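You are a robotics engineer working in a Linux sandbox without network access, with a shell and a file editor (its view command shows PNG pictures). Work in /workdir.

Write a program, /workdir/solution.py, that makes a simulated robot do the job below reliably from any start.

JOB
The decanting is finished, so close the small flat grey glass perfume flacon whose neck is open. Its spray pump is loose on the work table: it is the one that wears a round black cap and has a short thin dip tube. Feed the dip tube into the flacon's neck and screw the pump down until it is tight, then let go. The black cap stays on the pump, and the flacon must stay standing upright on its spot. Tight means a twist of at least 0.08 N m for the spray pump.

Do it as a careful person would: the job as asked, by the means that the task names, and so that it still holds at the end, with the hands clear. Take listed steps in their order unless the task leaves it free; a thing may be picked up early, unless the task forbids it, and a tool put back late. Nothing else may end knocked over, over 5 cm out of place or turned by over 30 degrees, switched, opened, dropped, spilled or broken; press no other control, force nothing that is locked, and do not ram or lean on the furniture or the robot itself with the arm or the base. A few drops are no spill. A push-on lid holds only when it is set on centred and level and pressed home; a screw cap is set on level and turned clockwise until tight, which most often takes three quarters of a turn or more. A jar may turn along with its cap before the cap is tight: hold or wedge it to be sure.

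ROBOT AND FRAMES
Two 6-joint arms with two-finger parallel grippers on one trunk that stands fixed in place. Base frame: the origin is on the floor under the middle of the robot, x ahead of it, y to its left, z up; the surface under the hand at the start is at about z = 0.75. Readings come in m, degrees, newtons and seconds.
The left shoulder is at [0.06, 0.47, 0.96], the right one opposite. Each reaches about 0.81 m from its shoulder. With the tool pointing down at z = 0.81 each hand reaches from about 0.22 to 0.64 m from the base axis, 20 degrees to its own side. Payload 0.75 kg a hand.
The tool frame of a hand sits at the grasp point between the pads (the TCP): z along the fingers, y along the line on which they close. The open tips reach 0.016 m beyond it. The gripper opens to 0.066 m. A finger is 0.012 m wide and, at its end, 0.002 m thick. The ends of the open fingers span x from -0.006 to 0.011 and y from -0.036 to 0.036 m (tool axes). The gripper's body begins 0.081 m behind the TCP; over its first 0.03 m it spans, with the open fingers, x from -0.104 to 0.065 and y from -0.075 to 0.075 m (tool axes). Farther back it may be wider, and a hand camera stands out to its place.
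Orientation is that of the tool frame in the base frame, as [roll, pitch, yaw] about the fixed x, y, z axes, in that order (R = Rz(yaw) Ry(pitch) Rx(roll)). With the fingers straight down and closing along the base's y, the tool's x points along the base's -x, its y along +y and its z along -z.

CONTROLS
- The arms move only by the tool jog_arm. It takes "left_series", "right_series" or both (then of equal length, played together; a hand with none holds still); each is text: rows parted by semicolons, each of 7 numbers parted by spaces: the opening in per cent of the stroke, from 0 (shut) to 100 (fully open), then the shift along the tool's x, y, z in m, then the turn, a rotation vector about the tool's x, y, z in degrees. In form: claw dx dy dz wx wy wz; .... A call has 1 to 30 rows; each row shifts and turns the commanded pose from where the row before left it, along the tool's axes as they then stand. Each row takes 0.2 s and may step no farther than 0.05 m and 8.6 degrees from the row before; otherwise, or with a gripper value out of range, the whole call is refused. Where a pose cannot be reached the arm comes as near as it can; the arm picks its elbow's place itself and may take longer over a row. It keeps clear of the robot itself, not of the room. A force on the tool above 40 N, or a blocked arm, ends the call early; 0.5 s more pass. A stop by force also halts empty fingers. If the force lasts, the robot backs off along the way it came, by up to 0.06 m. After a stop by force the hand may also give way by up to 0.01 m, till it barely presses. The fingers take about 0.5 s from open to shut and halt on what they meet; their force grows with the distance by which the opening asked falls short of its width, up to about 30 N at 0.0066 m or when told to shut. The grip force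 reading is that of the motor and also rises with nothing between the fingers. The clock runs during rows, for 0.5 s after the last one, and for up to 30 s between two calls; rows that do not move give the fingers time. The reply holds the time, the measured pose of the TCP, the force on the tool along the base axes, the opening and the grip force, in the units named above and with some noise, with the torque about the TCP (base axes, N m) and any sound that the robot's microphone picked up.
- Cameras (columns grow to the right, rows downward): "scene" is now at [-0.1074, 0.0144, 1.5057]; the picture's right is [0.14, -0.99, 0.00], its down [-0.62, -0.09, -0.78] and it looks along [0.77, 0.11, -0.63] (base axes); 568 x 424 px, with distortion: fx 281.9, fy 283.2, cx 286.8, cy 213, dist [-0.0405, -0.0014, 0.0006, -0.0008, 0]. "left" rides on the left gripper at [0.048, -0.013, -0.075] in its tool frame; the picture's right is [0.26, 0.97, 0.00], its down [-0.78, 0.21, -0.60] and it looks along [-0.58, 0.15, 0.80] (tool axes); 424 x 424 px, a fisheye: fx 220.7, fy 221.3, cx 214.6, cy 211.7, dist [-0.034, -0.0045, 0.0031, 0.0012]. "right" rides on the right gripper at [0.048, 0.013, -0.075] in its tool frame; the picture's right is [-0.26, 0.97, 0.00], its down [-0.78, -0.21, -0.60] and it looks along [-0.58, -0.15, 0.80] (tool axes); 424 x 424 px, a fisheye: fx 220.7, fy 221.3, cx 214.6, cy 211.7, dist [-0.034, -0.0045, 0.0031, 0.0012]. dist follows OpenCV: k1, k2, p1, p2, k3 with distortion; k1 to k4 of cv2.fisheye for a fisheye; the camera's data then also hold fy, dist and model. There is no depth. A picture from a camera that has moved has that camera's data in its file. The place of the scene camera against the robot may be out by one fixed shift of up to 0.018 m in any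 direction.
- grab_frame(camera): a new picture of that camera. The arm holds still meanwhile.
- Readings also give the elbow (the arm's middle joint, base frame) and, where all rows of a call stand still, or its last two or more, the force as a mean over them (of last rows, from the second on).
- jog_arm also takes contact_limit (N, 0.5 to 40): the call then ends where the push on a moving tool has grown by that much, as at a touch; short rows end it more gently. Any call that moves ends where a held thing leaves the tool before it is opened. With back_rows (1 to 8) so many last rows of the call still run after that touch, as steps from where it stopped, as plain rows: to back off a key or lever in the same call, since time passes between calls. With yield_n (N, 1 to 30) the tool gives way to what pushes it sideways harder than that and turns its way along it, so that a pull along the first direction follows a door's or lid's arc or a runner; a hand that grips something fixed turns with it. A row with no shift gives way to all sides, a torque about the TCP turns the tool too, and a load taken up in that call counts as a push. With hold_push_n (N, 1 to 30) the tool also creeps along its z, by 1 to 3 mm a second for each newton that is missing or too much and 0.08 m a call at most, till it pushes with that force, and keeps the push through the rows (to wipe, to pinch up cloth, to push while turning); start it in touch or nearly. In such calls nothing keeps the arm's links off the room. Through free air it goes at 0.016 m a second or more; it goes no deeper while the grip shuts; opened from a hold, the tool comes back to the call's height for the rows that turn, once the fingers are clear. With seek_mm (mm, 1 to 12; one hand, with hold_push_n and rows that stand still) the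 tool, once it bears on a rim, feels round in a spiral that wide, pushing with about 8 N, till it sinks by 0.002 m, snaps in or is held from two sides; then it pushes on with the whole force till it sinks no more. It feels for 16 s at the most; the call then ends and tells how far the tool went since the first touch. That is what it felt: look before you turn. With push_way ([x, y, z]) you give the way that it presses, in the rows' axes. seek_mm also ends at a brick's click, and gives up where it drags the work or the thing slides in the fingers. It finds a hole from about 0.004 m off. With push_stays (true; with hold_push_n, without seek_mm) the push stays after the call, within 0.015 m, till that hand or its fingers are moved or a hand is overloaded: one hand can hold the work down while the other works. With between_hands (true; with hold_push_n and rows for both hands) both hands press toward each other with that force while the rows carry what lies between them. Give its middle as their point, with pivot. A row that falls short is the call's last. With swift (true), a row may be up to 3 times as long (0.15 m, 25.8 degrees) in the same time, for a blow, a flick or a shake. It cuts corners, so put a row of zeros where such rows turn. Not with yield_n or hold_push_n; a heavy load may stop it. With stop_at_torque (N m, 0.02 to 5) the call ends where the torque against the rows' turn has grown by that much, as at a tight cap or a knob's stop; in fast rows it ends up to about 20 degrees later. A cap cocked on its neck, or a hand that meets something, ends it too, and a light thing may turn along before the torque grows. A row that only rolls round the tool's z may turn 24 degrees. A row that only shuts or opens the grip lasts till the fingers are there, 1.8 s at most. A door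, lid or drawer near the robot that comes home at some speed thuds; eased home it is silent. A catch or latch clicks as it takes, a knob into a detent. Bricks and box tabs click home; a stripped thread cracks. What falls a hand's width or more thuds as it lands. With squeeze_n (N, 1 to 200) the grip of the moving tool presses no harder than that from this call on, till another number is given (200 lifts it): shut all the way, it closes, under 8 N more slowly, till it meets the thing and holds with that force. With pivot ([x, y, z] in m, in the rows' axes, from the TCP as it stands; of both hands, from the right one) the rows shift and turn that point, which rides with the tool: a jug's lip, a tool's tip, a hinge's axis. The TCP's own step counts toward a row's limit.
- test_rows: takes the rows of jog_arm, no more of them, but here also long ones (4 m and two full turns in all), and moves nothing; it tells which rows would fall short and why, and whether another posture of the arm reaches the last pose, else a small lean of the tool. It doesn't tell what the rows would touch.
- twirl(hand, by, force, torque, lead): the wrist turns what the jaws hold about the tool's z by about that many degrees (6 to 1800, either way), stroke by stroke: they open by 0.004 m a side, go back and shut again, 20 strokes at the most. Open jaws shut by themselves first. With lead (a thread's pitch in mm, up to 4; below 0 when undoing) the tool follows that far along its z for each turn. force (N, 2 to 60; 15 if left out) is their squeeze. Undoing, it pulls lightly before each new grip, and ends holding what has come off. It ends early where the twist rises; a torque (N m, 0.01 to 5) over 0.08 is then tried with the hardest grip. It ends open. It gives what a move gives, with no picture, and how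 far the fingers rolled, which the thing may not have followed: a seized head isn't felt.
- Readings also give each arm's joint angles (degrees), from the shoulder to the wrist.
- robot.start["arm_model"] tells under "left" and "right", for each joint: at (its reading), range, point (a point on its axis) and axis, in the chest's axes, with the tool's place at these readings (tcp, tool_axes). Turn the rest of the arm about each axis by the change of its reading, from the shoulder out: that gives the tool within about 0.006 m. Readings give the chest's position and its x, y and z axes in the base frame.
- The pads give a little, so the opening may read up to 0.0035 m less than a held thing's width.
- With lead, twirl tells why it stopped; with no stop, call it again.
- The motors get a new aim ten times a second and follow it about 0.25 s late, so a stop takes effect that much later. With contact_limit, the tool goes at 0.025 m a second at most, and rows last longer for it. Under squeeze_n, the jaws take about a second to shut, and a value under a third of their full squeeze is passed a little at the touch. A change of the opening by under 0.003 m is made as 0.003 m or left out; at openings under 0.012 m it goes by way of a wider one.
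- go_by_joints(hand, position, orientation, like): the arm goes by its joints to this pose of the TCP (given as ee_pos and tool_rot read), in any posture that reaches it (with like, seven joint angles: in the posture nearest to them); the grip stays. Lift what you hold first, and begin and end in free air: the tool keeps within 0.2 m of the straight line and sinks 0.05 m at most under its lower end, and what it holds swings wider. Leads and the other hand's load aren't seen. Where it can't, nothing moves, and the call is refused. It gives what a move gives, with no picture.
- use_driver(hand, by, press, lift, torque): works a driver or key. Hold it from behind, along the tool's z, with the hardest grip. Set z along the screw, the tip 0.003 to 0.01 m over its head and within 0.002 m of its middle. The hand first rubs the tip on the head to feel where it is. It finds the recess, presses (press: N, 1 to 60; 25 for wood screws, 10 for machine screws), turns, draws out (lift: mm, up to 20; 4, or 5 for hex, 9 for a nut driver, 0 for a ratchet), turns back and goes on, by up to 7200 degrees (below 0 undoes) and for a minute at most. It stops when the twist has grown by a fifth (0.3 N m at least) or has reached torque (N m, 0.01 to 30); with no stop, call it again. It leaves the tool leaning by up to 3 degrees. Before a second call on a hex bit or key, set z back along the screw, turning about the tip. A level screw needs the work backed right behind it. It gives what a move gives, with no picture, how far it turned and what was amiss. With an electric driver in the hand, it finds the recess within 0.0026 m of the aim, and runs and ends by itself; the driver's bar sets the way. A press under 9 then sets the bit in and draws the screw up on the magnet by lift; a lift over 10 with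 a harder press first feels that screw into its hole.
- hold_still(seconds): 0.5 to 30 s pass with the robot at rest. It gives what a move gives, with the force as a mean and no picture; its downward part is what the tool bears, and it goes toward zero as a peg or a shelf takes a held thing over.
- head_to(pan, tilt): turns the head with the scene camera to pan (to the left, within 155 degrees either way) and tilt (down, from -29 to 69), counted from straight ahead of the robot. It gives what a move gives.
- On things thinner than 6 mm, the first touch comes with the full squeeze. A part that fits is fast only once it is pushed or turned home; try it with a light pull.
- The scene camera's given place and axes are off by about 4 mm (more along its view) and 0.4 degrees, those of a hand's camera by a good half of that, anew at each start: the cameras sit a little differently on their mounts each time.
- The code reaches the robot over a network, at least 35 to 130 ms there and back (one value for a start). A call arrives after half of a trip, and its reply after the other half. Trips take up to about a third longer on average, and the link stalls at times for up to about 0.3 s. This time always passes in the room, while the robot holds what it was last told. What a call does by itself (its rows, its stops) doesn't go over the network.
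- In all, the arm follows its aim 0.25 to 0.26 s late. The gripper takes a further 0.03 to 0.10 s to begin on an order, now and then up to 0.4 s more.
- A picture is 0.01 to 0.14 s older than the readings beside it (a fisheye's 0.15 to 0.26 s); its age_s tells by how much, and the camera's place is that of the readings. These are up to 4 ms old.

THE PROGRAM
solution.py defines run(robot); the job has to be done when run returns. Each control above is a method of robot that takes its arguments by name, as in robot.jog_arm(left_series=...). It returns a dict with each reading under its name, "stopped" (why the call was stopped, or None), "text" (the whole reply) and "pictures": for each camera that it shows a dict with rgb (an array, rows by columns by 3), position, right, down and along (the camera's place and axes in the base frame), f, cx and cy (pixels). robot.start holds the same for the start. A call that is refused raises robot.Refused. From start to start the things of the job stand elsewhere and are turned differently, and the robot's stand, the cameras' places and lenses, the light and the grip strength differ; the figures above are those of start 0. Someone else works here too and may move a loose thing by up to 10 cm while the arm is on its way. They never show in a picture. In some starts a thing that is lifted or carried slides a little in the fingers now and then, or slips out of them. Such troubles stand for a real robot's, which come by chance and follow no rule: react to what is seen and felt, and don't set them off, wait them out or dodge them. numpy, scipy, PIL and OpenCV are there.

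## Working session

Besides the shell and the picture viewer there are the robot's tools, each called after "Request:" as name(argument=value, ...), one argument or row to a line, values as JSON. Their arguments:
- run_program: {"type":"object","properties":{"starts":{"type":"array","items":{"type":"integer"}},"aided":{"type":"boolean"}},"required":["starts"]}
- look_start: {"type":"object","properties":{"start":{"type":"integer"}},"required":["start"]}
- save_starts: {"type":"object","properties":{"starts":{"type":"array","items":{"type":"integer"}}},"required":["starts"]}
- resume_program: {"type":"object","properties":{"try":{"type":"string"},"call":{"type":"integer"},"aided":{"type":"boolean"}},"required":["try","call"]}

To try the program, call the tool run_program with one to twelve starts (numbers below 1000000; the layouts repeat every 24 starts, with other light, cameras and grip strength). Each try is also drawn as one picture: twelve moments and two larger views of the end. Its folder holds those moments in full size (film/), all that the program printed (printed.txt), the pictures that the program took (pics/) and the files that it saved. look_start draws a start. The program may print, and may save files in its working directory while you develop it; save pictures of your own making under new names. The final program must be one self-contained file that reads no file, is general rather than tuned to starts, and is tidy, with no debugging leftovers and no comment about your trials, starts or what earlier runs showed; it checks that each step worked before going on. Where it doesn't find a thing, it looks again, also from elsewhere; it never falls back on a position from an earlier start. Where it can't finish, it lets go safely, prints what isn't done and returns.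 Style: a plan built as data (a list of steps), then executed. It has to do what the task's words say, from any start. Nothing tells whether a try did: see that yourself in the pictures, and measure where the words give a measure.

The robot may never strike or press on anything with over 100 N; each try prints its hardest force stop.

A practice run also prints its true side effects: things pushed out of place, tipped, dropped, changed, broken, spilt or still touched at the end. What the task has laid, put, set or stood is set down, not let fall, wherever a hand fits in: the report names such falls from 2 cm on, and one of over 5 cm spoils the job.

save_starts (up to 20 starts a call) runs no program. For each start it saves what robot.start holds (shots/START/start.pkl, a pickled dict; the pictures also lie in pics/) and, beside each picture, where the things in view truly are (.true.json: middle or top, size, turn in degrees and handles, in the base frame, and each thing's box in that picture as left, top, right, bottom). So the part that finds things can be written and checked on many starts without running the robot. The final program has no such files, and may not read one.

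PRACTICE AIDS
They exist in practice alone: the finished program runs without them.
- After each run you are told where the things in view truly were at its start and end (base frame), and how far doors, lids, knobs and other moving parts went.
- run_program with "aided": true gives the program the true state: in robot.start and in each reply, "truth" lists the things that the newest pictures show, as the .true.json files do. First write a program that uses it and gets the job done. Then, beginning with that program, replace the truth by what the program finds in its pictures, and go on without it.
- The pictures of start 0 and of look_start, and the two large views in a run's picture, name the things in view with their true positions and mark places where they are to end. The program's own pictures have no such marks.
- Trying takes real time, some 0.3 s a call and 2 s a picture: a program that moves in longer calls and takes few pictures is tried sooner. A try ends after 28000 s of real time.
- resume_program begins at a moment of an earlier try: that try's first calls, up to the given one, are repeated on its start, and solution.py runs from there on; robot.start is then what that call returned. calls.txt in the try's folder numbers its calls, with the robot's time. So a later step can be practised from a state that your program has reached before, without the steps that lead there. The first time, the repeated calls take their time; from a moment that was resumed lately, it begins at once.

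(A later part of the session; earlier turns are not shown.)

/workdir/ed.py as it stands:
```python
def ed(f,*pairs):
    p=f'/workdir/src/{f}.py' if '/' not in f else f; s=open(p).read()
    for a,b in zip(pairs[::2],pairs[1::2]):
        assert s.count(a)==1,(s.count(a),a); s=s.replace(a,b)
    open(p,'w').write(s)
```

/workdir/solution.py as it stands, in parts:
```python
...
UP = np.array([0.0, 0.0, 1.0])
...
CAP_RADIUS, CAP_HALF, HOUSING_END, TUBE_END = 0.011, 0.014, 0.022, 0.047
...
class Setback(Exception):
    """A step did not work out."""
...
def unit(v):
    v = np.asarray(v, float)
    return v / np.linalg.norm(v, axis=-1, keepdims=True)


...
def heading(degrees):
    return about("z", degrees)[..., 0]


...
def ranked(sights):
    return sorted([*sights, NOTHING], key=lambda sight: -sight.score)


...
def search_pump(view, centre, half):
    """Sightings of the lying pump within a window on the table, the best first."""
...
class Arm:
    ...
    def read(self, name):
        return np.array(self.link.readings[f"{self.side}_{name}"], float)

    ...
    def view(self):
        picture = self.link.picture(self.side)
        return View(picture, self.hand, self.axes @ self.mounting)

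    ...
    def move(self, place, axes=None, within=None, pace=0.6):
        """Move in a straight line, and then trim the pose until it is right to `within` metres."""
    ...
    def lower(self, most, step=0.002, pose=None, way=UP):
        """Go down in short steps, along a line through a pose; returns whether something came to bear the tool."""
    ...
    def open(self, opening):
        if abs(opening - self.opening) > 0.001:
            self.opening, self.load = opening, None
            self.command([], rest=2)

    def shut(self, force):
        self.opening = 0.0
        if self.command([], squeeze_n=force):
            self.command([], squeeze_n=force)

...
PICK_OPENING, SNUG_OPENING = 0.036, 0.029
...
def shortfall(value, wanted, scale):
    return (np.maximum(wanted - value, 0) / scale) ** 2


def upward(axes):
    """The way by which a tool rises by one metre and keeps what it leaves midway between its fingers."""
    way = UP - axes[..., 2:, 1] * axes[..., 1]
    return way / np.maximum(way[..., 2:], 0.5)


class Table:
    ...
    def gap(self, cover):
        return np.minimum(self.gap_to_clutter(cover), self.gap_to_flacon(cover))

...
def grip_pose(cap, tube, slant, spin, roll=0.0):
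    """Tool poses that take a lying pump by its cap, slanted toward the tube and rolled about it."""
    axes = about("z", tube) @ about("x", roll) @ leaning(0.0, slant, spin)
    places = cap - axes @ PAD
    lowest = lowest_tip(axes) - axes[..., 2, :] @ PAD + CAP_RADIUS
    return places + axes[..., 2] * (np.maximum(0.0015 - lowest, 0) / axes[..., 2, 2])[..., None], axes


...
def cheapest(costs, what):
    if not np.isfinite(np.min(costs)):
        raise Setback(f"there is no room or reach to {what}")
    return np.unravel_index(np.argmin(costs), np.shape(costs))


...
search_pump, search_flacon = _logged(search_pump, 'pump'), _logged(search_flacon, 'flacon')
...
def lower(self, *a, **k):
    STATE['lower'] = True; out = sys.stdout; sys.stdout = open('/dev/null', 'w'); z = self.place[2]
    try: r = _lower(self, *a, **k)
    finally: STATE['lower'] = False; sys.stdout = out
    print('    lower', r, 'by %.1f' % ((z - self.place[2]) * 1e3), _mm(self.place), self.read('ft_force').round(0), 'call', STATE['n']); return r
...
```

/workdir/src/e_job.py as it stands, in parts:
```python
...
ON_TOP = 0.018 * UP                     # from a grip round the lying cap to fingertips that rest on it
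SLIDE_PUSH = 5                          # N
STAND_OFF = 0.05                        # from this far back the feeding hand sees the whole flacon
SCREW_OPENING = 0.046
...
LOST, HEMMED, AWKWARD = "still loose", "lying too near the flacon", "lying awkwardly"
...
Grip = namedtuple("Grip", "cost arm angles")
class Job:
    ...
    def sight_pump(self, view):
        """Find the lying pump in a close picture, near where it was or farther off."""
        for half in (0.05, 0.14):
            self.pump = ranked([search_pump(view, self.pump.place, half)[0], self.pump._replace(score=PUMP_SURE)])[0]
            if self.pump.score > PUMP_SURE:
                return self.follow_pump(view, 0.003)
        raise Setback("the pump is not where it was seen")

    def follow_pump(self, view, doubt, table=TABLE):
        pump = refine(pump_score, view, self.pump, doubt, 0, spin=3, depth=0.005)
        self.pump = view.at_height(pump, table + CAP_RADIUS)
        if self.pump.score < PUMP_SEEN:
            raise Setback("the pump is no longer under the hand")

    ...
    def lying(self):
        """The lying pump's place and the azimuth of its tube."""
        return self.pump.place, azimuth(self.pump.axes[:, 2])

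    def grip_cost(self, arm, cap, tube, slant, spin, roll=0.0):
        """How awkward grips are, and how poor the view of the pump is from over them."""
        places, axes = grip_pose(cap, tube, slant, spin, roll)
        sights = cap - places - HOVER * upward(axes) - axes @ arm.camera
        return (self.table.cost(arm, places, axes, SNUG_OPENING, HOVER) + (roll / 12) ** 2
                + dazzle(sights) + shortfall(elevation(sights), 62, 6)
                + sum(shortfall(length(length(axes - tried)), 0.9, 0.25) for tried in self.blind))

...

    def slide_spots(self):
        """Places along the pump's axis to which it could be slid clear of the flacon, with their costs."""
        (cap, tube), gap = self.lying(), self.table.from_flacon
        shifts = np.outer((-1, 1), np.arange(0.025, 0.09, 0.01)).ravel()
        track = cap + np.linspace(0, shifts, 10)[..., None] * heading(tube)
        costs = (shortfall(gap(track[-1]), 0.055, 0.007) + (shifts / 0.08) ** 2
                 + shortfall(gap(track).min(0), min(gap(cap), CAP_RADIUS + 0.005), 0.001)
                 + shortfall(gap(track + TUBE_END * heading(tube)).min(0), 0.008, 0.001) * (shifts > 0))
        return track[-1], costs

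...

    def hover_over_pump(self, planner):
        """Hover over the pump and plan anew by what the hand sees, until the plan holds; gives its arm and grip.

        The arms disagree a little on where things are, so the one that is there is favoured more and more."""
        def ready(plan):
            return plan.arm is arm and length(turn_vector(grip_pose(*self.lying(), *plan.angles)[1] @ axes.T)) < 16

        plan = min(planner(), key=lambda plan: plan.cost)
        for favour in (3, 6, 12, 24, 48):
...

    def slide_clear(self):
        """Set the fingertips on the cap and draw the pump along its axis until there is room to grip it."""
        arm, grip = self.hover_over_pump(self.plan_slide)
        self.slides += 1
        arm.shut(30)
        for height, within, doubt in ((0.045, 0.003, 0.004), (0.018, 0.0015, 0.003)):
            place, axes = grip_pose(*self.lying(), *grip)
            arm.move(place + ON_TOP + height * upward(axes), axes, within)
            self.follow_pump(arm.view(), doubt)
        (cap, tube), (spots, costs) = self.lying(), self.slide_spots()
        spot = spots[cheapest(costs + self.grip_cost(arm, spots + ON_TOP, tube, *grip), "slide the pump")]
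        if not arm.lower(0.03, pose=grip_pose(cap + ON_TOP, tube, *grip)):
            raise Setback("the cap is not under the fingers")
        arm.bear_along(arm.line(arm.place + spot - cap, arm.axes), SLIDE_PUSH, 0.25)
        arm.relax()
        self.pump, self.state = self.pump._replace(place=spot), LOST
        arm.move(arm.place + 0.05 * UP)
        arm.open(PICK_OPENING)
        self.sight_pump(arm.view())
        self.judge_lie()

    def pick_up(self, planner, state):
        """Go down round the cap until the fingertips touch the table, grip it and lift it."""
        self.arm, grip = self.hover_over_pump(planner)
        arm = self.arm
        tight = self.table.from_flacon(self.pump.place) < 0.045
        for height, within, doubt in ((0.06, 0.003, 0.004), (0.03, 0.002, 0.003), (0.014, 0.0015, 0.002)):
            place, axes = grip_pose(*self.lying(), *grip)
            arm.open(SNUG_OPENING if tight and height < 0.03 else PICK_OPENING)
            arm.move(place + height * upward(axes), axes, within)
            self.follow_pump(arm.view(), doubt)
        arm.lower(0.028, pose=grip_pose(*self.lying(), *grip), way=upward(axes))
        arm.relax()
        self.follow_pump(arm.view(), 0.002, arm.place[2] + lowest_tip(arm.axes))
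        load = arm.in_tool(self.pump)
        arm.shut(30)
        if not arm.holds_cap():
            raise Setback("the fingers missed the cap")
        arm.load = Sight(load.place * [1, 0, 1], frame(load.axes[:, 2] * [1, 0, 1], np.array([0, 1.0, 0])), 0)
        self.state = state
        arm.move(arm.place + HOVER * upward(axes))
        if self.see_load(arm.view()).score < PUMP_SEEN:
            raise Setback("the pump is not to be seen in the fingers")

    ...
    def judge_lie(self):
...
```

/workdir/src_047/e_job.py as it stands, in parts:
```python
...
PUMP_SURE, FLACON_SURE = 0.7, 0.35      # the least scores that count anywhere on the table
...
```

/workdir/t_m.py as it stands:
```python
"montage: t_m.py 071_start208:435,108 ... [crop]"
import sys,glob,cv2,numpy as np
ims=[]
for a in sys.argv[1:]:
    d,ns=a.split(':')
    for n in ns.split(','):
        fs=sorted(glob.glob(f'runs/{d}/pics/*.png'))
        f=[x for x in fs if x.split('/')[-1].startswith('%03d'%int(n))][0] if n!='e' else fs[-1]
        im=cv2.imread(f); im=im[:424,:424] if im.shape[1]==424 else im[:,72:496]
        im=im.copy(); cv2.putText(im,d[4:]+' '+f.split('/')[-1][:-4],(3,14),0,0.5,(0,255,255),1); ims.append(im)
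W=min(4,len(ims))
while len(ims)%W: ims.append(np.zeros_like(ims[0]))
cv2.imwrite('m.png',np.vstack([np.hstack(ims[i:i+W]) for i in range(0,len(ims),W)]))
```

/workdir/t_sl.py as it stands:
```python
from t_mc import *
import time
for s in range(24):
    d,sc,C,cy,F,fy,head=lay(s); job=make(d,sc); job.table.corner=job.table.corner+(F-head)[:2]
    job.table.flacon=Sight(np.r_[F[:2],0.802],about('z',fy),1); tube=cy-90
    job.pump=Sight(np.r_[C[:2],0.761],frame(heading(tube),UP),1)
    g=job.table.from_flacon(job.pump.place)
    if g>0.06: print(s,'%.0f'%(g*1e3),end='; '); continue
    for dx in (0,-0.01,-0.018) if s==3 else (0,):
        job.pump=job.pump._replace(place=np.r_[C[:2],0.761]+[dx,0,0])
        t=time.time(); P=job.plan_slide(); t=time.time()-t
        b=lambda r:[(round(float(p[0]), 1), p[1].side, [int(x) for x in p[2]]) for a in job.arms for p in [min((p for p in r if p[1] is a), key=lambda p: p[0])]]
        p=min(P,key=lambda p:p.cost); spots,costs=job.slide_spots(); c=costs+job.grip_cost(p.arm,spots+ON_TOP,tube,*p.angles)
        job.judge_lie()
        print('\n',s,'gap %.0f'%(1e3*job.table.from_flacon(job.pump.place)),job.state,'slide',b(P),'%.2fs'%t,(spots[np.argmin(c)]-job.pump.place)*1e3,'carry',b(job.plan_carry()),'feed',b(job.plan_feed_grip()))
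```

```bash
cd /workdir; for s in 51 75 243 99; do echo "#### $s"; grep -n "setback" runs/077_start$s/debug.txt; awk '/^slide the pump/{p=1} /^lay the pump|^take the pump to feed/{if(p)exit} p' runs/077_start$s/debug.txt | grep -v "^      \(seek\|flacon\|closed\)" | cut -c1-170 | head -42; done
```

```text
#### 51
slide the pump clear of the flacon
== call 6 t 10.3
    plan_slide [(3.2, 'left', [-20, 270, 8]), (7.8, 'right', [20, 270, -24])]
  [8 t=18] left C[481  58 760] y-164 t90 F[439  66 776] y-93 t0 P[474  82 760] y-164 t90
      search pump 1.07/0.22 [479.9  62.2 761. ] az 108
      pump 1.07 moved [-1.1 -3.5 -5.7] err [-2.2  0.7 -4.7] ax [-0.32  0.95  0.  ] 
      search flacon 0.46/0.13 [437.6  65.2 802. ] az 90
    plan_slide [(2.5, 'left', [-20, 270, 0]), (7.0, 'right', [20, 270, -24])]
    shut ('left', 0.0, 14.9, array([0.4625, 0.0948, 0.8412]), array([0.7, 1.3, 5.3]))
    move left to [472.3  81.7 836.4] miss [-0.1  0.2  0.9] F [-15.  14.   2.] call 10
  [11 t=22] left C[481  58 760] y-164 t90 F[439  66 776] y-93 t0 P[474  82 760] y-164 t90
      pump 1.04 moved [ 0.1 -0.4 -3.3] err [-1.1  3.9 -2.3] ax [-0.31  0.95  0.  ] 
    move left to [476.2  73.6 809.4] miss [ 0.7 -0.3  0.3] F [-15.  14.   4.] call 12
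  [13 t=23] left C[481  58 760] y-164 t90 F[439  66 776] y-93 t0 P[474  82 760] y-164 t90
      pump 1.01 moved [ 0.5 -1.2 -2.1] err [ 0.1  4.3 -1.1] ax [-0.3   0.95  0.  ] 
    lower True by 23.1 [480.6  66.3 786.6] [ 12. -13.  11.] call 35
    bear_along [480.6  66.3 786.6] [ 12. -13.  11.] -> [492.1  27.2 777.8] [-21.  18.   2.] strain [ 1.1  0.8  0.   1.3 -1.  -0.7] call 36
    relax [492.1  27.2 777.8] [-21.  18.   2.] -> [492.9  26.8 779.7] [-5.  5.  1.] strain [ 0.5  0.   0.9  1.6 -2.  -1.1] call 37
    move left to [492.9  26.8 829.7] miss [ 0.4  0.7 -4.1] F [ 1. -1. -8.] call 38
  [40 t=52] left C[483  54 760] y-167 t90 F[439  66 776] y-93 t0 P[477  79 760] y-167 t90
      search pump 0.93/0.30 [478.8  58.9 761. ] az 103
      pump 0.95 moved [0.1 0.1 0.5] err [-4.1  4.9  1.5] ax [-0.23  0.97  0.  ] 
    plan_feed_grip [(inf, 'left', [35, 180]), (inf, 'right', [35, 180])]
    plan_slide [(2.1, 'left', [-20, 270, 0]), (6.7, 'right', [20, 270, -24])]
    plan_carry [(29.2, 'left', [-35, 0, 16]), (41.4, 'right', [40, 0, -16])]
raise the hands
== call 40 t 51.6
look at the neck
== call 42 t 55.6
find the flacon
== call 42 t 55.6
  [45 t=62] scene F[439  66 776] y-93 t0
      search flacon 0.61/0.23 [440.1  71.7 802. ] az 105
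  [47 t=67] right C[483  54 760] y-167 t90 F[439  66 776] y-93 t0 P[477  79 760] y-167 t90
      search flacon 0.60/0.08 [439.8  80.3 802. ] az 81
      search flacon 0.61/0.00 [440.2  71.7 802. ] az 105
find the pump
== call 47 t 66.8
      search pump 0.56/0.37 [472.   60.5 761. ] az 100
      search pump 0.94/0.22 [484.4  63.7 761. ] az 101
    plan_feed_grip [(inf, 'left', [35, 180]), (inf, 'right', [35, 180])]
    plan_slide [(1.7, 'left', [-20, 270, 0]), (6.0, 'right', [30, 270, -16])]
#### 75
168:setback: the flacon is not where it was seen
slide the pump clear of the flacon
== call 6 t 10.7
    plan_slide [(3.2, 'left', [-20, 270, 8]), (7.9, 'right', [20, 270, -24])]
  [8 t=19] left C[481  58 760] y-164 t90 F[439  66 776] y-93 t0 P[474  82 760] y-164 t90
      search pump 1.09/0.71 [479.6  61.  761. ] az 108
      pump 1.09 moved [-0.7 -2.1 -3.4] err [-2.1  1.  -2.4] ax [-0.31  0.95  0.  ] 
      search flacon 0.47/0.10 [435.8  65.3 802. ] az 89
    plan_slide [(2.2, 'left', [-20, 270, 0]), (6.5, 'right', [20, 270, -24])]
    shut ('left', 0.0, 19.3, array([0.4638, 0.0963, 0.8421]), array([ 4.9, -3.8,  4.6]))
    move left to [472.1  80.5 836.4] miss [0.7 1.5 0.9] F [-14.  13.   3.] call 10
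  [11 t=23] left C[481  58 760] y-164 t90 F[439  66 776] y-93 t0 P[474  82 760] y-164 t90
      pump 1.15 moved [-0.5  0.7 -2.3] err [-1.9  3.6 -1.3] ax [-0.3   0.95  0.  ] 
    move left to [475.3  73.  809.4] miss [-0.4  0.2 -0.7] F [-11.  10.   1.] call 15
  [16 t=28] left C[481  58 760] y-164 t90 F[439  66 776] y-93 t0 P[474  82 760] y-164 t90
      pump 1.05 moved [ 1.5  0.2 -1. ] err [ 0.   4.9 -0. ] ax [-0.3   0.95  0.  ] 
    lower True by 22.3 [479.   65.6 786.4] [  7. -10.   7.] call 31
    bear_along [479.   65.6 786.4] [  7. -10.   7.] -> [489.7  25.9 777.9] [-20.  19.   4.] strain [ 0.4  0.8  0.1  1.6 -1.6 -1. ] call 32
    relax [489.7  25.9 777.9] [-20.  19.   4.] -> [490.4  25.7 779.1] [-3.  3. -0.] strain [ 0.5 -0.   0.8  1.1 -1.7 -1.1] call 33
    move left to [490.4  25.7 829.1] miss [ 0.5  0.7 -1.4] F [ 6. -7. -8.] call 34
  [36 t=50] left C[483  53 760] y-164 t90 F[439  66 776] y-93 t0 P[476  77 760] y-164 t90
      search pump 1.00/0.32 [479.2  57.6 761. ] az 106
      pump 1.00 moved [0.3 0.1 0.9] err [-3.5  4.7  1.9] ax [-0.28  0.96  0.  ] 
    plan_feed_grip [(inf, 'left', [35, 180]), (inf, 'right', [35, 180])]
    plan_slide [(2.1, 'left', [-20, 270, 0]), (6.3, 'right', [20, 270, -24])]
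    plan_carry [(23.8, 'left', [-15, 0, 8]), (24.3, 'right', [40, 180, -16])]
raise the hands
== call 36 t 50.4
look at the neck
== call 38 t 55.0
find the flacon
== call 38 t 55.0
  [41 t=62] scene F[439  66 776] y-93 t0
      search flacon 0.65/0.11 [445.7  59.7 802. ] az 113
  [43 t=67] right C[483  53 760] y-164 t90 F[439  66 776] y-93 t0 P[476  77 760] y-164 t90
      search flacon 0.63/0.08 [439.8  76.7 802. ] az 85
      search flacon 0.65/0.00 [445.7  59.7 802. ] az 113
find the pump
== call 43 t 66.7
      search pump 0.31/0.26 [477.8  47.1 761. ] az 106
      search pump 0.98/0.17 [484.7  63.  761. ] az 104
    plan_feed_grip [(inf, 'left', [35, 180]), (inf, 'right', [35, 180])]
    plan_slide [(1.8, 'left', [-20, 270, 0]), (6.4, 'right', [20, 270, -24])]
#### 243
52:setback: there is no room or reach to take the pump
419:setback: the left arm was stopped: stopped in row 7 (left hand): the held thing left the tool; the commanded pose is now the measured one
slide the pump clear of the flacon
== call 6 t 10.2
    plan_slide [(3.1, 'left', [-20, 270, 8]), (7.8, 'right', [20, 270, -24])]
  [8 t=17] left C[481  58 760] y-164 t90 F[439  66 776] y-93 t0 P[474  82 760] y-164 t90
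      search pump 1.16/0.70 [480.9  61.6 761. ] az 108
      pump 1.17 moved [-0.6 -2.5 -4. ] err [-0.7  1.2 -3. ] ax [-0.31  0.95  0.  ] 
      search flacon 0.47/0.11 [438.3  64.7 802. ] az 90
    plan_slide [(2.4, 'left', [-20, 270, 0]), (6.9, 'right', [20, 270, -24])]
    shut ('left', 0.0, 20.2, array([0.4628, 0.0962, 0.8417]), array([ 1. , -1.3,  4.4]))
    move left to [473.4  81.2 836.4] miss [ 1.5  0.5 -1.4] F [-11.  10.   4.] call 10
  [11 t=21] left C[481  58 760] y-164 t90 F[439  66 776] y-93 t0 P[474  82 760] y-164 t90
      pump 1.15 moved [-0.6  0.1 -2.5] err [-0.7  3.8 -1.5] ax [-0.3   0.95  0.  ] 
    move left to [476.5  73.3 809.4] miss [ 0.3  0.6 -0.5] F [-15.  13.   4.] call 12
  [13 t=23] left C[481  58 760] y-164 t90 F[439  66 776] y-93 t0 P[474  82 760] y-164 t90
      pump 1.06 moved [ 0.7 -0.5 -2.2] err [ 0.5  4.5 -1.2] ax [-0.3   0.95  0.  ] 
    lower True by 22.5 [480.9  67.1 786.4] [ 5. -7.  8.] call 30
    bear_along [480.9  67.1 786.4] [ 5. -7.  8.] -> [453.4 152.1 778.5] [ 16. -12.  -8.] strain [ 0.5 -1.3  1.   0.2 -0.7  1.7] call 31
    relax [453.4 152.1 778.5] [ 16. -12.  -8.] -> [453.9 153.6 778.1] [ 9. -8. -2.] strain [ 1.7  0.1 -0.  -0.8  0.6  3.1] call 32
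    move left to [453.9 153.6 828.1] miss [-0.3  1.1 -3. ] F [ -1.   1. -10.] call 33
  [35 t=47] left C[481  59 760] y-164 t90 F[439  66 776] y-93 t0 P[474  83 760] y-164 t90
      search pump 0.74/0.22 [464.4 122.9 761. ] az -70
      pump 0.72 moved [ 2.  -3.   5.1] err [-14.6  60.9   6.1] ax [ 0.36 -0.93  0.  ] 
    plan_feed_grip [(1.6, 'left', [35, 180]), (inf, 'right', [35, 180])]
#### 99
slide the pump clear of the flacon
== call 6 t 10.6
    plan_slide [(3.0, 'left', [-10, 270, 8]), (7.7, 'right', [20, 270, -24])]
  [8 t=18] left C[481  58 760] y-164 t90 F[439  66 776] y-93 t0 P[474  82 760] y-164 t90
      search pump 1.00/0.66 [479.7  63.  761. ] az 110
      pump 1.00 moved [-0.  -0.1 -0.2] err [-1.3  4.9  0.8] ax [-0.35  0.94  0.  ] 
      search flacon 0.54/0.19 [435.5  71.6 802. ] az 88
    plan_slide [(2.5, 'left', [-20, 270, 0]), (6.6, 'right', [20, 270, -24])]
    shut ('left', 0.0, 23.1, array([0.47  , 0.0795, 0.8453]), array([-6.7,  4.6,  3.1]))
    move left to [471.6  82.3 836.4] miss [ 0.7 -0.4 -1.4] F [ 19. -15.  -5.] call 10
  [11 t=23] left C[481  58 760] y-164 t90 F[439  66 776] y-93 t0 P[474  82 760] y-164 t90
      pump 1.08 moved [-0.   0.2 -2.8] err [-1.3  5.2 -1.8] ax [-0.31  0.95  0.  ] 
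    move left to [475.8  74.8 809.4] miss [-0.6 -0.5  0. ] F [-15.  13.   2.] call 13
  [14 t=25] left C[481  58 760] y-164 t90 F[439  66 776] y-93 t0 P[474  82 760] y-164 t90
      pump 0.99 moved [ 0.9 -1.1 -2.2] err [ 0.   5.5 -1.2] ax [-0.3   0.95  0.  ] 
    lower True by 22.9 [478.6  67.6 786.5] [ 3. -1.  9.] call 30
    bear_along [478.6  67.6 786.5] [ 3. -1.  9.] -> [490.1  28.  777.9] [-21.  20.   4.] strain [ 0.7  0.8  0.2  1.8 -1.  -1.4] call 31
    relax [490.1  28.  777.9] [-21.  20.   4.] -> [491.3  28.  779.8] [-16.  14.  -0.] strain [ 0.5 -0.   1.3  2.6 -2.5 -1.6] call 32
    move left to [491.3  28.  829.8] miss [ 0.4  1.8 -3. ] F [ -0.  -1. -10.] call 33
  [35 t=49] left C[483  54 760] y-164 t90 F[439  66 776] y-93 t0 P[476  78 760] y-164 t90
      search pump 0.92/0.34 [479.4  59.7 761. ] az 106
      pump 0.92 moved [0.6 0.2 1.9] err [-2.9  6.   2.9] ax [-0.28  0.96  0.  ] 
    plan_feed_grip [(inf, 'left', [35, 180]), (inf, 'right', [35, 180])]
    plan_slide [(2.1, 'left', [-20, 270, 0]), (6.2, 'right', [20, 270, -24])]
    plan_carry [(21.5, 'left', [-15, 0, 8]), (19.6, 'right', [35, 180, -16])]
raise the hands
== call 35 t 49.1
look at the neck
== call 37 t 53.6
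find the flacon
== call 37 t 53.6
  [40 t=60] scene F[439  66 776] y-93 t0
      search flacon 0.49/0.33 [466.5  79.2 802. ] az 106
  [43 t=66] left C[483  54 760] y-164 t90 F[439  66 776] y-93 t0 P[476  78 760] y-164 t90
      search flacon 0.48/0.07 [437.7  57.  802. ] az 90
      search flacon 0.49/0.00 [466.5  79.2 802. ] az 106
find the pump
== call 43 t 66.1
      search pump 0.47/0.31 [502.8  65.6 761. ] az 106
      search pump 0.96/0.35 [484.3  50.5 761. ] az 109
    plan_feed_grip [(inf, 'left', [35, 180]), (inf, 'right', [35, 180])]
    plan_slide [(1.8, 'left', [-20, 270, 0]), (6.1, 'right', [20, 270, -24])]
```

```bash
cd /workdir; ls runs/077_start243/pics | grep png | head -14 | tr '\n' ' '; sed -n 36,75p runs/077_start243/debug.txt | cut -c1-150; sed -n 150,170p runs/077_start75/debug.txt | cut -c1-170; python - <<'EOF'
import glob
fs=sorted(glob.glob('runs/077_start243/pics/*.png')); print([f.split('/')[-1] for f in fs[3:11]])
import os
os.system('python t_m.py 077_start243:'+','.join(f.split('/')[-1][:3] for f in fs[5:9]))
EOF
```

```text
000_left.png 000_right.png 000_scene.png 005_scene.png 007_left.png 010_left.png 013_left.png 016_left.png 042_left.png 047_left.png 054_scene.png 056_left.png 060_left.png 063_left.png     lower True by 22.5 [480.9  67.1 786.4] [ 5. -7.  8.] call 30
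    bear_along [480.9  67.1 786.4] [ 5. -7.  8.] -> [453.4 152.1 778.5] [ 16. -12.  -8.] strain [ 0.5 -1.3  1.   0.2 -0.7  1.7] call 31
    relax [453.4 152.1 778.5] [ 16. -12.  -8.] -> [453.9 153.6 778.1] [ 9. -8. -2.] strain [ 1.7  0.1 -0.  -0.8  0.6  3.1] call 32
    move left to [453.9 153.6 828.1] miss [-0.3  1.1 -3. ] F [ -1.   1. -10.] call 33
  [35 t=47] left C[481  59 760] y-164 t90 F[439  66 776] y-93 t0 P[474  83 760] y-164 t90
      search pump 0.74/0.22 [464.4 122.9 761. ] az -70
      pump 0.72 moved [ 2.  -3.   5.1] err [-14.6  60.9   6.1] ax [ 0.36 -0.93  0.  ] 
    plan_feed_grip [(1.6, 'left', [35, 180]), (inf, 'right', [35, 180])]
take the pump to feed it
== call 35 t 47.0
    plan_feed_grip [(1.6, 'left', [35, 180]), (inf, 'right', [35, 180])]
  [39 t=58] left C[481  59 760] y-164 t90 F[439  66 776] y-93 t0 P[474  83 760] y-164 t90
      search pump 1.08/1.08 [483.7  59.4 761. ] az 109
      pump 1.15 moved [ 0.  -1.2 -2.9] err [ 2.7 -0.8 -1.9] ax [-0.33  0.95  0.  ] 
      search flacon 0.64/0.19 [440.7  62.4 802. ] az 90
    plan_feed_grip [(inf, 'left', [35, 180]), (inf, 'right', [35, 180])]
setback: there is no room or reach to take the pump
raise the hands
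== call 39 t 58.4
look at the neck
== call 41 t 62.0
find the flacon
== call 41 t 62.0
  [44 t=68] scene F[439  66 776] y-93 t0
      search flacon 0.57/0.32 [432.7  79.  802. ] az 118
  [46 t=74] left C[481  59 760] y-164 t90 F[439  66 776] y-93 t0 P[474  83 760] y-164 t90
      search flacon 0.66/0.22 [434.1  68.4 802. ] az 90
      search flacon 0.57/0.00 [432.6  79.  802. ] az 118
find the pump
== call 46 t 73.5
      search pump 0.36/0.24 [464.7  71.  761. ] az -70
      search pump 1.03/0.30 [475.6  64.6 761. ] az 108
    plan_feed_grip [(inf, 'left', [35, 180]), (inf, 'right', [35, 180])]
    plan_slide [(2.6, 'left', [-20, 270, 0]), (7.1, 'right', [20, 270, -24])]
    plan_carry [(19.8, 'left', [-30, 0, 16]), (32.6, 'right', [40, 180, -16])]
slide the pump clear of the flacon
== call 46 t 73.5
    plan_slide [(2.6, 'left', [-20, 270, 0]), (7.1, 'right', [20, 270, -24])]
  [48 t=79] left C[481  59 760] y-164 t90 F[439  66 776] y-93 t0 P[474  83 760] y-164 t90
      search pump 1.13/0.68 [480.8  65.1 761. ] az 109
      pump 1.29 moved [ 1.5 -0.3  5.3] err [2.5 0.8 6.3] ax [-0.88 -0.47  0.  ] 
    lower True by 9.5 [396.1 140.9 772.7] [-7.  4. 12.] call 137
    relax [396.1 140.9 772.7] [-7.  4. 12.] -> [396.1 140.7 772.8] [-8.  5. -1.] strain [ 0.5  0.   0.6 -0.7  0.6  0.4] call 138
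  [139 t=202] left C[388 138 760] y-64 t90 F[433  66 776] y-89 t0 P[366 127 760] y-64 t90
      pump 1.34 moved [ 0.5 -0.3  4.6] err [2.3 0.7 5.6] ax [-0.88 -0.47  0.  ] 
    shut ('left', 0.0202, 24.1, array([0.3962, 0.1408, 0.773 ]), array([-8.5,  3.6, -0.8]))
    move left to [396.2 140.8 848. ] miss [ 1.2 -1.3 -1.5] F [-2. -0. -8.] call 141
  [142 t=205] left C[390 136 835] y-63 t90 F[433  66 776] y-89 t0 P[368 124 835] y-63 t90
      pump 1.12 moved [ 0.5  0.8 -0.1] err [2.8 1.5 5.9] ax [-0.89 -0.46  0.  ] 
      pump 1.21 moved [-0.1  0.5  0. ] err [2.1 1.2 6. ] ax [-0.87 -0.47  0.1 ] 
      seek pump 1.22 moved [0.  0.5 0.5] err [2.3 1.2 6.5] ax [-0.87 -0.47  0.1 ]
hold the pump over the neck
== call 142 t 205.2
    plan_feed (np.int64(350), array([ 0.446, -0.034,  0.823]), array([ 0.  ,  0.87, -0.5 ]), array([-0.  ,  0.5 ,  0.87]))
  [145 t=218] right C[373  39 871] y-94 t3 F[433  66 776] y-89 t0 P[372  40 846] y-94 t3
      seek open 0.98 moved [ 2.7 19.2  0.1] err [6.  0.6 0.1] ax [ 0.02 -0.03  1.  ]
  [146 t=218] left C[373  39 871] y-94 t3 F[433  66 776] y-89 t0 P[372  39 846] y-94 t3
      seek open 0.38 moved [ 4.6 39.2  9.5] err [ 7.9 20.6  9.5] ax [0.02 0.05 1.  ]
setback: the flacon is not where it was seen
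raise the hands
== call 146 t 218.0
['005_scene.png', '007_left.png', '010_left.png', '013_left.png', '016_left.png', '042_left.png', '047_left.png', '054_scene.png']
```

View /workdir/m.png

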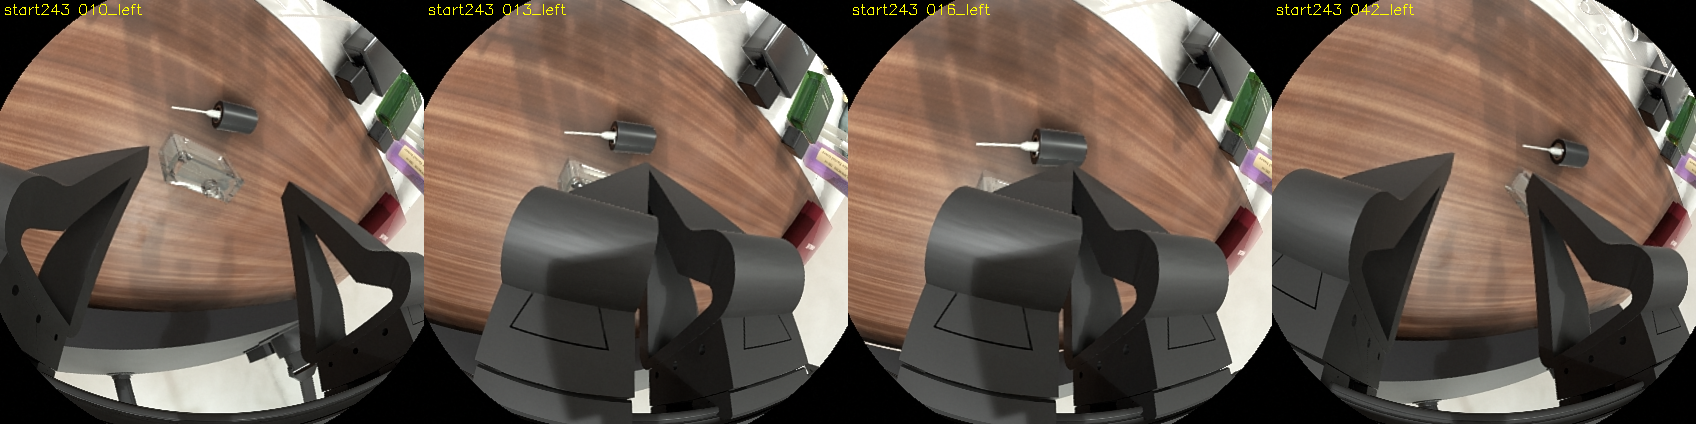

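```bash
cd /workdir; python - <<'EOF'
import re
s=open('src/e_job.py').read()
a=s.index('    def slide_spots(self):'); b=s.index('    def hover_over_pump')
s=s[:a]+'''    def slide_costs(self, arm, grip):
        """How poorly each of the slides would get the pump clear, with the fingers that push it at these angles."""
        (cap, tube), gap, forward = self.lying(), self.table.from_flacon, np.sign(SLIDES)
        track = cap + np.linspace(0, SLIDES, 10)[..., None] * heading(tube)
        behind = np.outer(forward, BEHIND * heading(tube))
        hand = np.maximum(*(self.grip_cost(arm, place - behind + ON_TOP, tube, *grip) for place in (cap, track[-1])))
        return (hand + (grip[0] / 30) ** 2 + shortfall(grip[0] * forward, 0, 5) + (SLIDES / 0.08) ** 2
                + shortfall(gap(cap + 0.025 * grip_pose(cap, tube, *grip)[1][:, 0]), 0.02, 0.006)
                + shortfall(gap(track[-1]), 0.055, 0.007)
                + shortfall(gap(track).min(0), min(gap(cap), CAP_RADIUS + 0.005), 0.001)
                + shortfall(gap(track + TUBE_END * heading(tube)).min(0), 0.008, 0.001) * (forward > 0))

    def plan_slide(self):
        """The ways to push the pump along its axis, with the fingertips across it and the camera on the open side."""
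        grips = list(product(range(-30, 31, 10), (90, 270), range(-24, 25, 8)))
        return [Grip(self.slide_costs(arm, grip).min(), arm, grip) for arm, grip in product(self.arms, grips)]

'''+s[b:]
a=s.index('    def slide_clear(self):'); b=s.index('    def pick_up')
s=s[:a]+'''    def slide_clear(self):
        """Feel for the cap's height, set the fingertips behind it and push it along until there is room to grip it."""
        arm, grip = self.hover_over_pump(self.plan_slide)
        self.slides += 1
        arm.shut(30)
        for height, within, doubt in ((0.045, 0.003, 0.004), (0.018, 0.0015, 0.003)):
            place, axes = grip_pose(*self.lying(), *grip)
            arm.move(place + ON_TOP + height * upward(axes), axes, within)
            self.follow_pump(arm.view(), doubt)
        cap, tube = self.lying()
        way = SLIDES[cheapest(self.slide_costs(arm, grip), "slide the pump")] * heading(tube)
        if not arm.lower(0.03, pose=grip_pose(cap + ON_TOP, tube, *grip)):
            raise Setback("the cap is not under the fingers")
        top, back = arm.place, -BEHIND * unit(way)
        for offset in (0.006 * UP, 0.006 * UP + back, back - 0.006 * UP):
            arm.move(top + offset, axes, 0.0015)
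        arm.move(top + 0.7 * back - 0.006 * UP + way, axes, pace=0.2)
        self.pump, self.state = self.pump._replace(place=cap + way), LOST
        arm.move(arm.place + 0.06 * UP + 0.5 * back)
        arm.open(PICK_OPENING)
        self.sight_pump(arm.view())
        self.judge_lie()

'''+s[b:]
open('src/e_job.py','w').write(s)
from ed import ed
ed('e_job','''SLIDE_PUSH = 5                          # N
''','''BEHIND = CAP_HALF + 0.007               # this far from its middle they pass its end
SLIDES = np.outer((-1, 1), np.arange(0.025, 0.09, 0.01)).ravel()        # counted toward the tube
''',
'''        for half in (0.05, 0.14):
            self.pump = ranked([search_pump(view, self.pump.place, half)[0], self.pump._replace(score=PUMP_SURE)])[0]
            if self.pump.score > PUMP_SURE:
                return self.follow_pump(view, 0.003)
        raise Setback("the pump is not where it was seen")
''','''        pump = ranked(search_pump(view, self.pump.place, half)[0] for half in (0.05, 0.14))[0]
        if pump.score < PUMP_SURE:
            raise Setback("the pump is not where it was seen")
        self.pump = pump
        self.follow_pump(view, 0.003)
''')
EOF
./build.sh; awk 'length>120' solution.py; sed -i 's/spots,costs=job.slide_spots(); c=costs+job.grip_cost(p.arm,spots+ON_TOP,tube,\*p.angles)/c=job.slide_costs(p.arm,p.angles)/; s/(spots\[np.argmin(c)\]-job.pump.place)\*1e3/SLIDES[np.argmin(c)]/' t_sl.py; export OMP_NUM_THREADS=1; python t_sl.py | grep "^ 3"; ./build.sh aid
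```

```text
1842 solution.py
 3 gap 31 lying too near the flacon slide [(2.5, 'left', [-20, 270, 0]), (28.2, 'right', [20, 270, -24])] 0.41s -0.05500000000000001 carry [(18.9, 'left', [-30, 0, 16]), (27.7, 'right', [40, 180, -16])] feed [(inf, 'left', [35, 180]), (inf, 'right', [35, 180])]
 3 gap 21 lying too near the flacon slide [(10.4, 'left', [-20, 270, 0]), (61.5, 'right', [20, 270, -24])] 0.52s -0.065 carry [(59.1, 'left', [-20, 0, 16]), (60.2, 'right', [40, 180, -16])] feed [(inf, 'left', [35, 180]), (inf, 'right', [35, 180])]
 3 gap 13 lying too near the flacon slide [(37.8, 'left', [-30, 270, -8]), (81.7, 'right', [20, 270, -24])] 0.41s -0.065 carry [(inf, 'left', [-50, 0, -24]), (80.8, 'right', [40, 0, -24])] feed [(inf, 'left', [35, 180]), (inf, 'right', [35, 180])]
1991 solution.py
```

Request:
run_program(
  starts=[51,243],
  aided=true,
)

```text
start 51: the program ran to its end; ended at 423 s after 300 calls; force stops 0; side effects: none; picture: runs/078_start51/film.png
truly, at the start (base frame, m): small perfume flacon middle [0.439, 0.066, 0.776], turned -93.0 degrees; toner cap middle [0.601, -0.214, 0.918], turned 178.0 degrees; round flacon cap middle [0.481, 0.058, 0.76], turned -164.0 degrees; flacon cap middle [0.583, -0.021, 0.764], turned 84.0 degrees; flacon cap middle [0.579, -0.129, 0.764], turned 93.0 degrees; toner bottle middle [0.601, -0.214, 0.835], turned 178.0 degrees; test tube middle [0.596, 0.117, 0.832], turned 90.0 degrees; test tube middle [0.603, 0.217, 0.832], turned 90.0 degrees; sample cap middle [0.633, -0.189, 0.815], turned 90.0 degrees; test tube middle [0.602, 0.192, 0.832], turned 90.0 degrees; test tube middle [0.6, 0.167, 0.832], turned 90.0 degrees; dropper cap middle [0.646, 0.05, 0.806], turned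 125.0 degrees; test tube middle [0.598, 0.142, 0.832], turned 90.0 degrees; green perfume flacon middle [0.631, -0.126, 0.764], turned 93.0 degrees; black perfume flacon middle [0.636, -0.027, 0.764], turned 84.0 degrees; white-capped sample tube middle [0.633, -0.189, 0.781], turned 90.0 degrees
truly, at the end (base frame, m): small perfume flacon middle [0.436, 0.069, 0.776], turned -90.0 degrees; lettered box lid middle [0.472, -0.454, 0.778], turned 91.0 degrees; large storage basket middle [0.476, 0.532, 0.83], turned 89.0 degrees; flat gift box middle [0.472, -0.454, 0.77], turned 91.0 degrees; toner cap middle [0.601, -0.214, 0.918], turned 178.0 degrees; round flacon cap middle [0.436, 0.069, 0.809], turned 74.0 degrees; test tube middle [0.603, 0.217, 0.832], turned 90.0 degrees; slim glass vial middle [0.63, 0.396, 0.819], turned 88.0 degrees; test tube middle [0.602, 0.192, 0.832], turned 90.0 degrees; toner bottle middle [0.601, -0.214, 0.835], turned 178.0 degrees; slim glass vial middle [0.631, 0.415, 0.819], turned 88.0 degrees; slim glass vial middle [0.633, 0.433, 0.819], turned 88.0 degrees; test tube middle [0.6, 0.167, 0.832], turned 90.0 degrees; slim glass vial middle [0.635, 0.452, 0.819], turned 88.0 degrees; slim glass vial middle [0.637, 0.471, 0.819], turned 88.0 degrees; test tube middle [0.598, 0.142, 0.832], turned 90.0 degrees
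truly, parts that move: silver button slides from 0 (shut) to 3 (open) mm: -0 at the start, -0 to -0 on the way, -0 at the end
done: the pump is tight on the flacon

start 243: the program ran to its end; ended at 472 s after 347 calls; force stops 0; side effects: none; picture: runs/078_start243/film.png
truly, at the start (base frame, m): small perfume flacon middle [0.439, 0.066, 0.776], turned -93.0 degrees; test tube middle [0.603, 0.217, 0.832], turned 90.0 degrees; slim glass vial middle [0.63, 0.396, 0.819], turned 88.0 degrees; slim glass vial middle [0.631, 0.414, 0.819], turned 88.0 degrees; test tube middle [0.602, 0.192, 0.832], turned 90.0 degrees; large storage basket middle [0.476, 0.532, 0.83], turned 89.0 degrees; slim glass vial middle [0.633, 0.433, 0.819], turned 88.0 degrees; test tube middle [0.6, 0.167, 0.832], turned 90.0 degrees; slim glass vial middle [0.635, 0.452, 0.819], turned 88.0 degrees; white wiping cloth middle [0.475, 0.47, 0.754], its own corners [[0.538, 0.413, 0.754], [0.521, 0.542, 0.754], [0.412, 0.527, 0.754], [0.43, 0.398, 0.755]], 100% lying open; toner cap middle [0.601, -0.214, 0.918], turned 178.0 degrees; slim glass vial middle [0.637, 0.471, 0.819], turned 88.0 degrees; test tube middle [0.598, 0.142, 0.832], turned 90.0 degrees; sample cap middle [0.45, 0.57, 0.818], turned 90.0 degrees; slim glass vial middle [0.636, 0.49, 0.819], turned 88.0 degrees; sample cap middle [0.515, 0.575, 0.818], turned 90.0 degrees
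truly, at the end (base frame, m): small perfume flacon middle [0.443, 0.066, 0.776], turned -86.0 degrees; lettered box lid middle [0.472, -0.454, 0.778], turned 91.0 degrees; large storage basket middle [0.476, 0.532, 0.83], turned 89.0 degrees; flat gift box middle [0.472, -0.454, 0.77], turned 91.0 degrees; toner cap middle [0.601, -0.214, 0.918], turned 178.0 degrees; test tube middle [0.603, 0.217, 0.832], turned 90.0 degrees; round flacon cap middle [0.443, 0.066, 0.809], turned 35.0 degrees; test tube middle [0.602, 0.192, 0.832], turned 90.0 degrees; slim glass vial middle [0.63, 0.396, 0.819], turned 88.0 degrees; toner bottle middle [0.601, -0.214, 0.835], turned 178.0 degrees; slim glass vial middle [0.631, 0.414, 0.819], turned 88.0 degrees; slim glass vial middle [0.633, 0.433, 0.819], turned 88.0 degrees; test tube middle [0.6, 0.167, 0.832], turned 90.0 degrees; slim glass vial middle [0.635, 0.452, 0.819], turned 88.0 degrees; slim glass vial middle [0.637, 0.471, 0.819], turned 88.0 degrees; test tube middle [0.598, 0.142, 0.832], turned 90.0 degrees
truly, parts that move: silver button slides from 0 (shut) to 3 (open) mm: -0 at the start, -0 to -0 on the way, -0 at the end
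done: the pump is tight on the flacon
```

```bash
cd /workdir; for s in 51 243; do echo "#### $s"; grep -n "setback" runs/078_start$s/debug.txt; awk '/^slide the pump/{p=1} /^lay the pump|^take the pump to feed/{if(p)exit} p' runs/078_start$s/debug.txt | grep -v "^      \(seek\|flacon\|closed\|pump\)" | cut -c1-170 | head -36; done
```

```text
#### 51
slide the pump clear of the flacon
== call 6 t 10.4
    plan_slide [(2.7, 'left', [-20, 270, 0]), (32.5, 'right', [20, 270, -24])]
  [8 t=18] left C[481  58 760] y-164 t90 F[439  66 776] y-93 t0 P[474  82 760] y-164 t90
      search pump 1.08/0.33 [480.7  64.3 761. ] az 109
      search pump 1.08/0.58 [480.7  64.3 761. ] az 109
      search flacon 0.48/0.17 [438.3  67.5 802. ] az 89
    plan_slide [(2.0, 'left', [-20, 270, 0]), (29.5, 'right', [20, 270, -24])]
    shut ('left', 0.0, 13.8, array([0.4622, 0.0942, 0.8413]), array([ 2.1, -1.6,  4.2]))
    move left to [472.9  83.7 836.4] miss [-0.1  0.5 -0.5] F [-16.  14.   2.] call 10
  [11 t=23] left C[481  58 760] y-164 t90 F[439  66 776] y-93 t0 P[474  82 760] y-164 t90
    move left to [475.9  73.  809.4] miss [-0.1  0.1 -0.5] F [-15.  12.   4.] call 12
  [13 t=25] left C[481  58 760] y-164 t90 F[439  66 776] y-93 t0 P[474  82 760] y-164 t90
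    lower True by 22.4 [480.6  66.8 786.5] [10. -8. 13.] call 31
    move left to [480.6  66.8 792.5] miss [ 0.7 -0.2  0.1] F [11. -9. -7.] call 33
    move left to [474.4  86.9 792.5] miss [ 0.1  0.3 -0.9] F [ 16. -15.  -9.] call 35
    move left to [474.4  86.9 780.5] miss [-0.2  0.8  0.3] F [-15.  12.   2.] call 39
    move left to [492.5  28.3 780.5] miss [0.5 0.9 0.8] F [-20.  19.   4.] call 40
    move left to [489.9  39.2 841.3] miss [-0.2  0.1 -2.5] F [ 21. -19.  -6.] call 41
  [43 t=58] left C[496   2 760] y-165 t90 F[438  66 776] y-92 t0 P[489  27 760] y-165 t90
      search pump 1.21/0.65 [494.9   8.7 761. ] az 107
      search pump 1.21/0.24 [494.9   8.7 761. ] az 107
    plan_feed_grip [(inf, 'left', [35, 180]), (inf, 'right', [35, 180])]
take the pump to move it
== call 43 t 57.5
    plan_carry [(2.8, 'left', [-15, 0, -8]), (2.8, 'right', [20, 180, -16])]
  [47 t=70] left C[496   2 760] y-165 t90 F[438  66 776] y-92 t0
      search pump 1.00/0.65 [493.3   8.6 761. ] az 108
      search pump 1.00/0.20 [493.3   8.6 761. ] az 108
      search flacon 0.65/0.15 [435.   70.8 802. ] az 87
    plan_carry [(2.2, 'left', [-20, 0, 0]), (2.7, 'right', [20, 180, -16])]
    move left to [492.2  12.4 829.1] miss [ 0.5 -0.8  2.7] F [ 2. -2.  6.] call 49
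  [50 t=74] left C[496   2 760] y-165 t90 F[438  66 776] y-92 t0 P[489  27 760] y-165 t90
    move left to [492.5  10.9 799.1] miss [1.  0.4 0.4] F [-1.  0.  3.] call 54
  [55 t=79] left C[496   2 760] y-165 t90 F[438  66 776] y-92 t0 P[489  27 760] y-165 t90
    move left to [495.   11.8 783.1] miss [-0.1  0.3 -0.3] F [ 2. -3.  5.] call 56
#### 243
slide the pump clear of the flacon
== call 6 t 10.2
    plan_slide [(2.4, 'left', [-20, 270, 0]), (33.1, 'right', [20, 270, -24])]
  [8 t=18] left C[481  58 760] y-164 t90 F[439  66 776] y-93 t0 P[474  82 760] y-164 t90
      search pump 1.15/0.71 [481.3  64.7 761. ] az 109
      search pump 1.15/0.63 [481.3  64.7 761. ] az 109
      search flacon 0.52/0.10 [439.4  67.5 802. ] az 90
    plan_slide [(1.9, 'left', [-20, 270, 0]), (29.5, 'right', [20, 270, -24])]
    shut ('left', 0.0, 20.1, array([0.4619, 0.0969, 0.8417]), array([ 3.8, -3.8,  5.7]))
    move left to [473.5  84.1 836.4] miss [ 0.2 -0.3 -1.6] F [-17.  14.   2.] call 10
  [11 t=23] left C[481  58 760] y-164 t90 F[439  66 776] y-93 t0 P[474  82 760] y-164 t90
    move left to [476.2  73.7 809.4] miss [0.9 0.1 0.9] F [1. 2. 5.] call 16
  [17 t=28] left C[481  58 760] y-164 t90 F[439  66 776] y-93 t0 P[474  82 760] y-164 t90
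    lower True by 23.6 [481.   67.6 786.7] [ 9. -4. 10.] call 34
    move left to [481.   67.6 792.7] miss [-0.2 -0.4  0.7] F [ 21. -16.  -6.] call 39
    move left to [474.8  87.7 792.7] miss [-0.2 -0.4  0.6] F [ 9. -8. -7.] call 42
    move left to [474.8  87.7 780.7] miss [ 0.4 -0.6  0.2] F [-12.   8.   4.] call 43
    move left to [492.9  29.1 780.7] miss [ 1.9  2.7 -1.3] F [-19.  19.   3.] call 44
    move left to [491.7  41.8 839.4] miss [-0.9  3.1 -4.4] F [ 18. -18.  -5.] call 45
  [47 t=63] left C[495   6 760] y-170 t90 F[439  66 776] y-93 t0 P[491  31 760] y-170 t90
      search pump 1.31/0.30 [495.5  12.5 761. ] az 102
      search pump 1.31/0.21 [495.5  12.5 761. ] az 102
    plan_feed_grip [(inf, 'left', [35, 180]), (inf, 'right', [35, 180])]
take the pump to move it
== call 47 t 62.6
    plan_carry [(3.9, 'left', [-15, 0, -8]), (2.8, 'right', [20, 180, -16])]
  [50 t=74] right C[495   6 760] y-170 t90 F[439  66 776] y-93 t0 P[491  31 760] y-170 t90
      search pump 1.24/0.71 [494.7  12.1 761. ] az 98
      search pump 1.24/0.16 [494.7  12.1 761. ] az 98
      search flacon 0.72/0.07 [438.2  76.2 802. ] az 85
    plan_carry [(2.7, 'left', [-15, 0, -8]), (2.3, 'right', [30, 180, -8])]
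    move right to [486.    3.8 831. ] miss [0.2 1.3 2.4] F [-24. -19.   1.] call 52
  [53 t=79] right C[495   6 760] y-170 t90 F[439  66 776] y-93 t0 P[491  31 760] y-170 t90
    move right to [490.7   3.7 801. ] miss [0.8 0.7 1.5] F [-21. -17.   5.] call 54
  [55 t=81] right C[495   6 760] y-170 t90 F[439  66 776] y-93 t0 P[491  31 760] y-170 t90
    move right to [493.8   2.9 785. ] miss [-0.4  0.4  0.1] F [-20. -18.   2.] call 60
```

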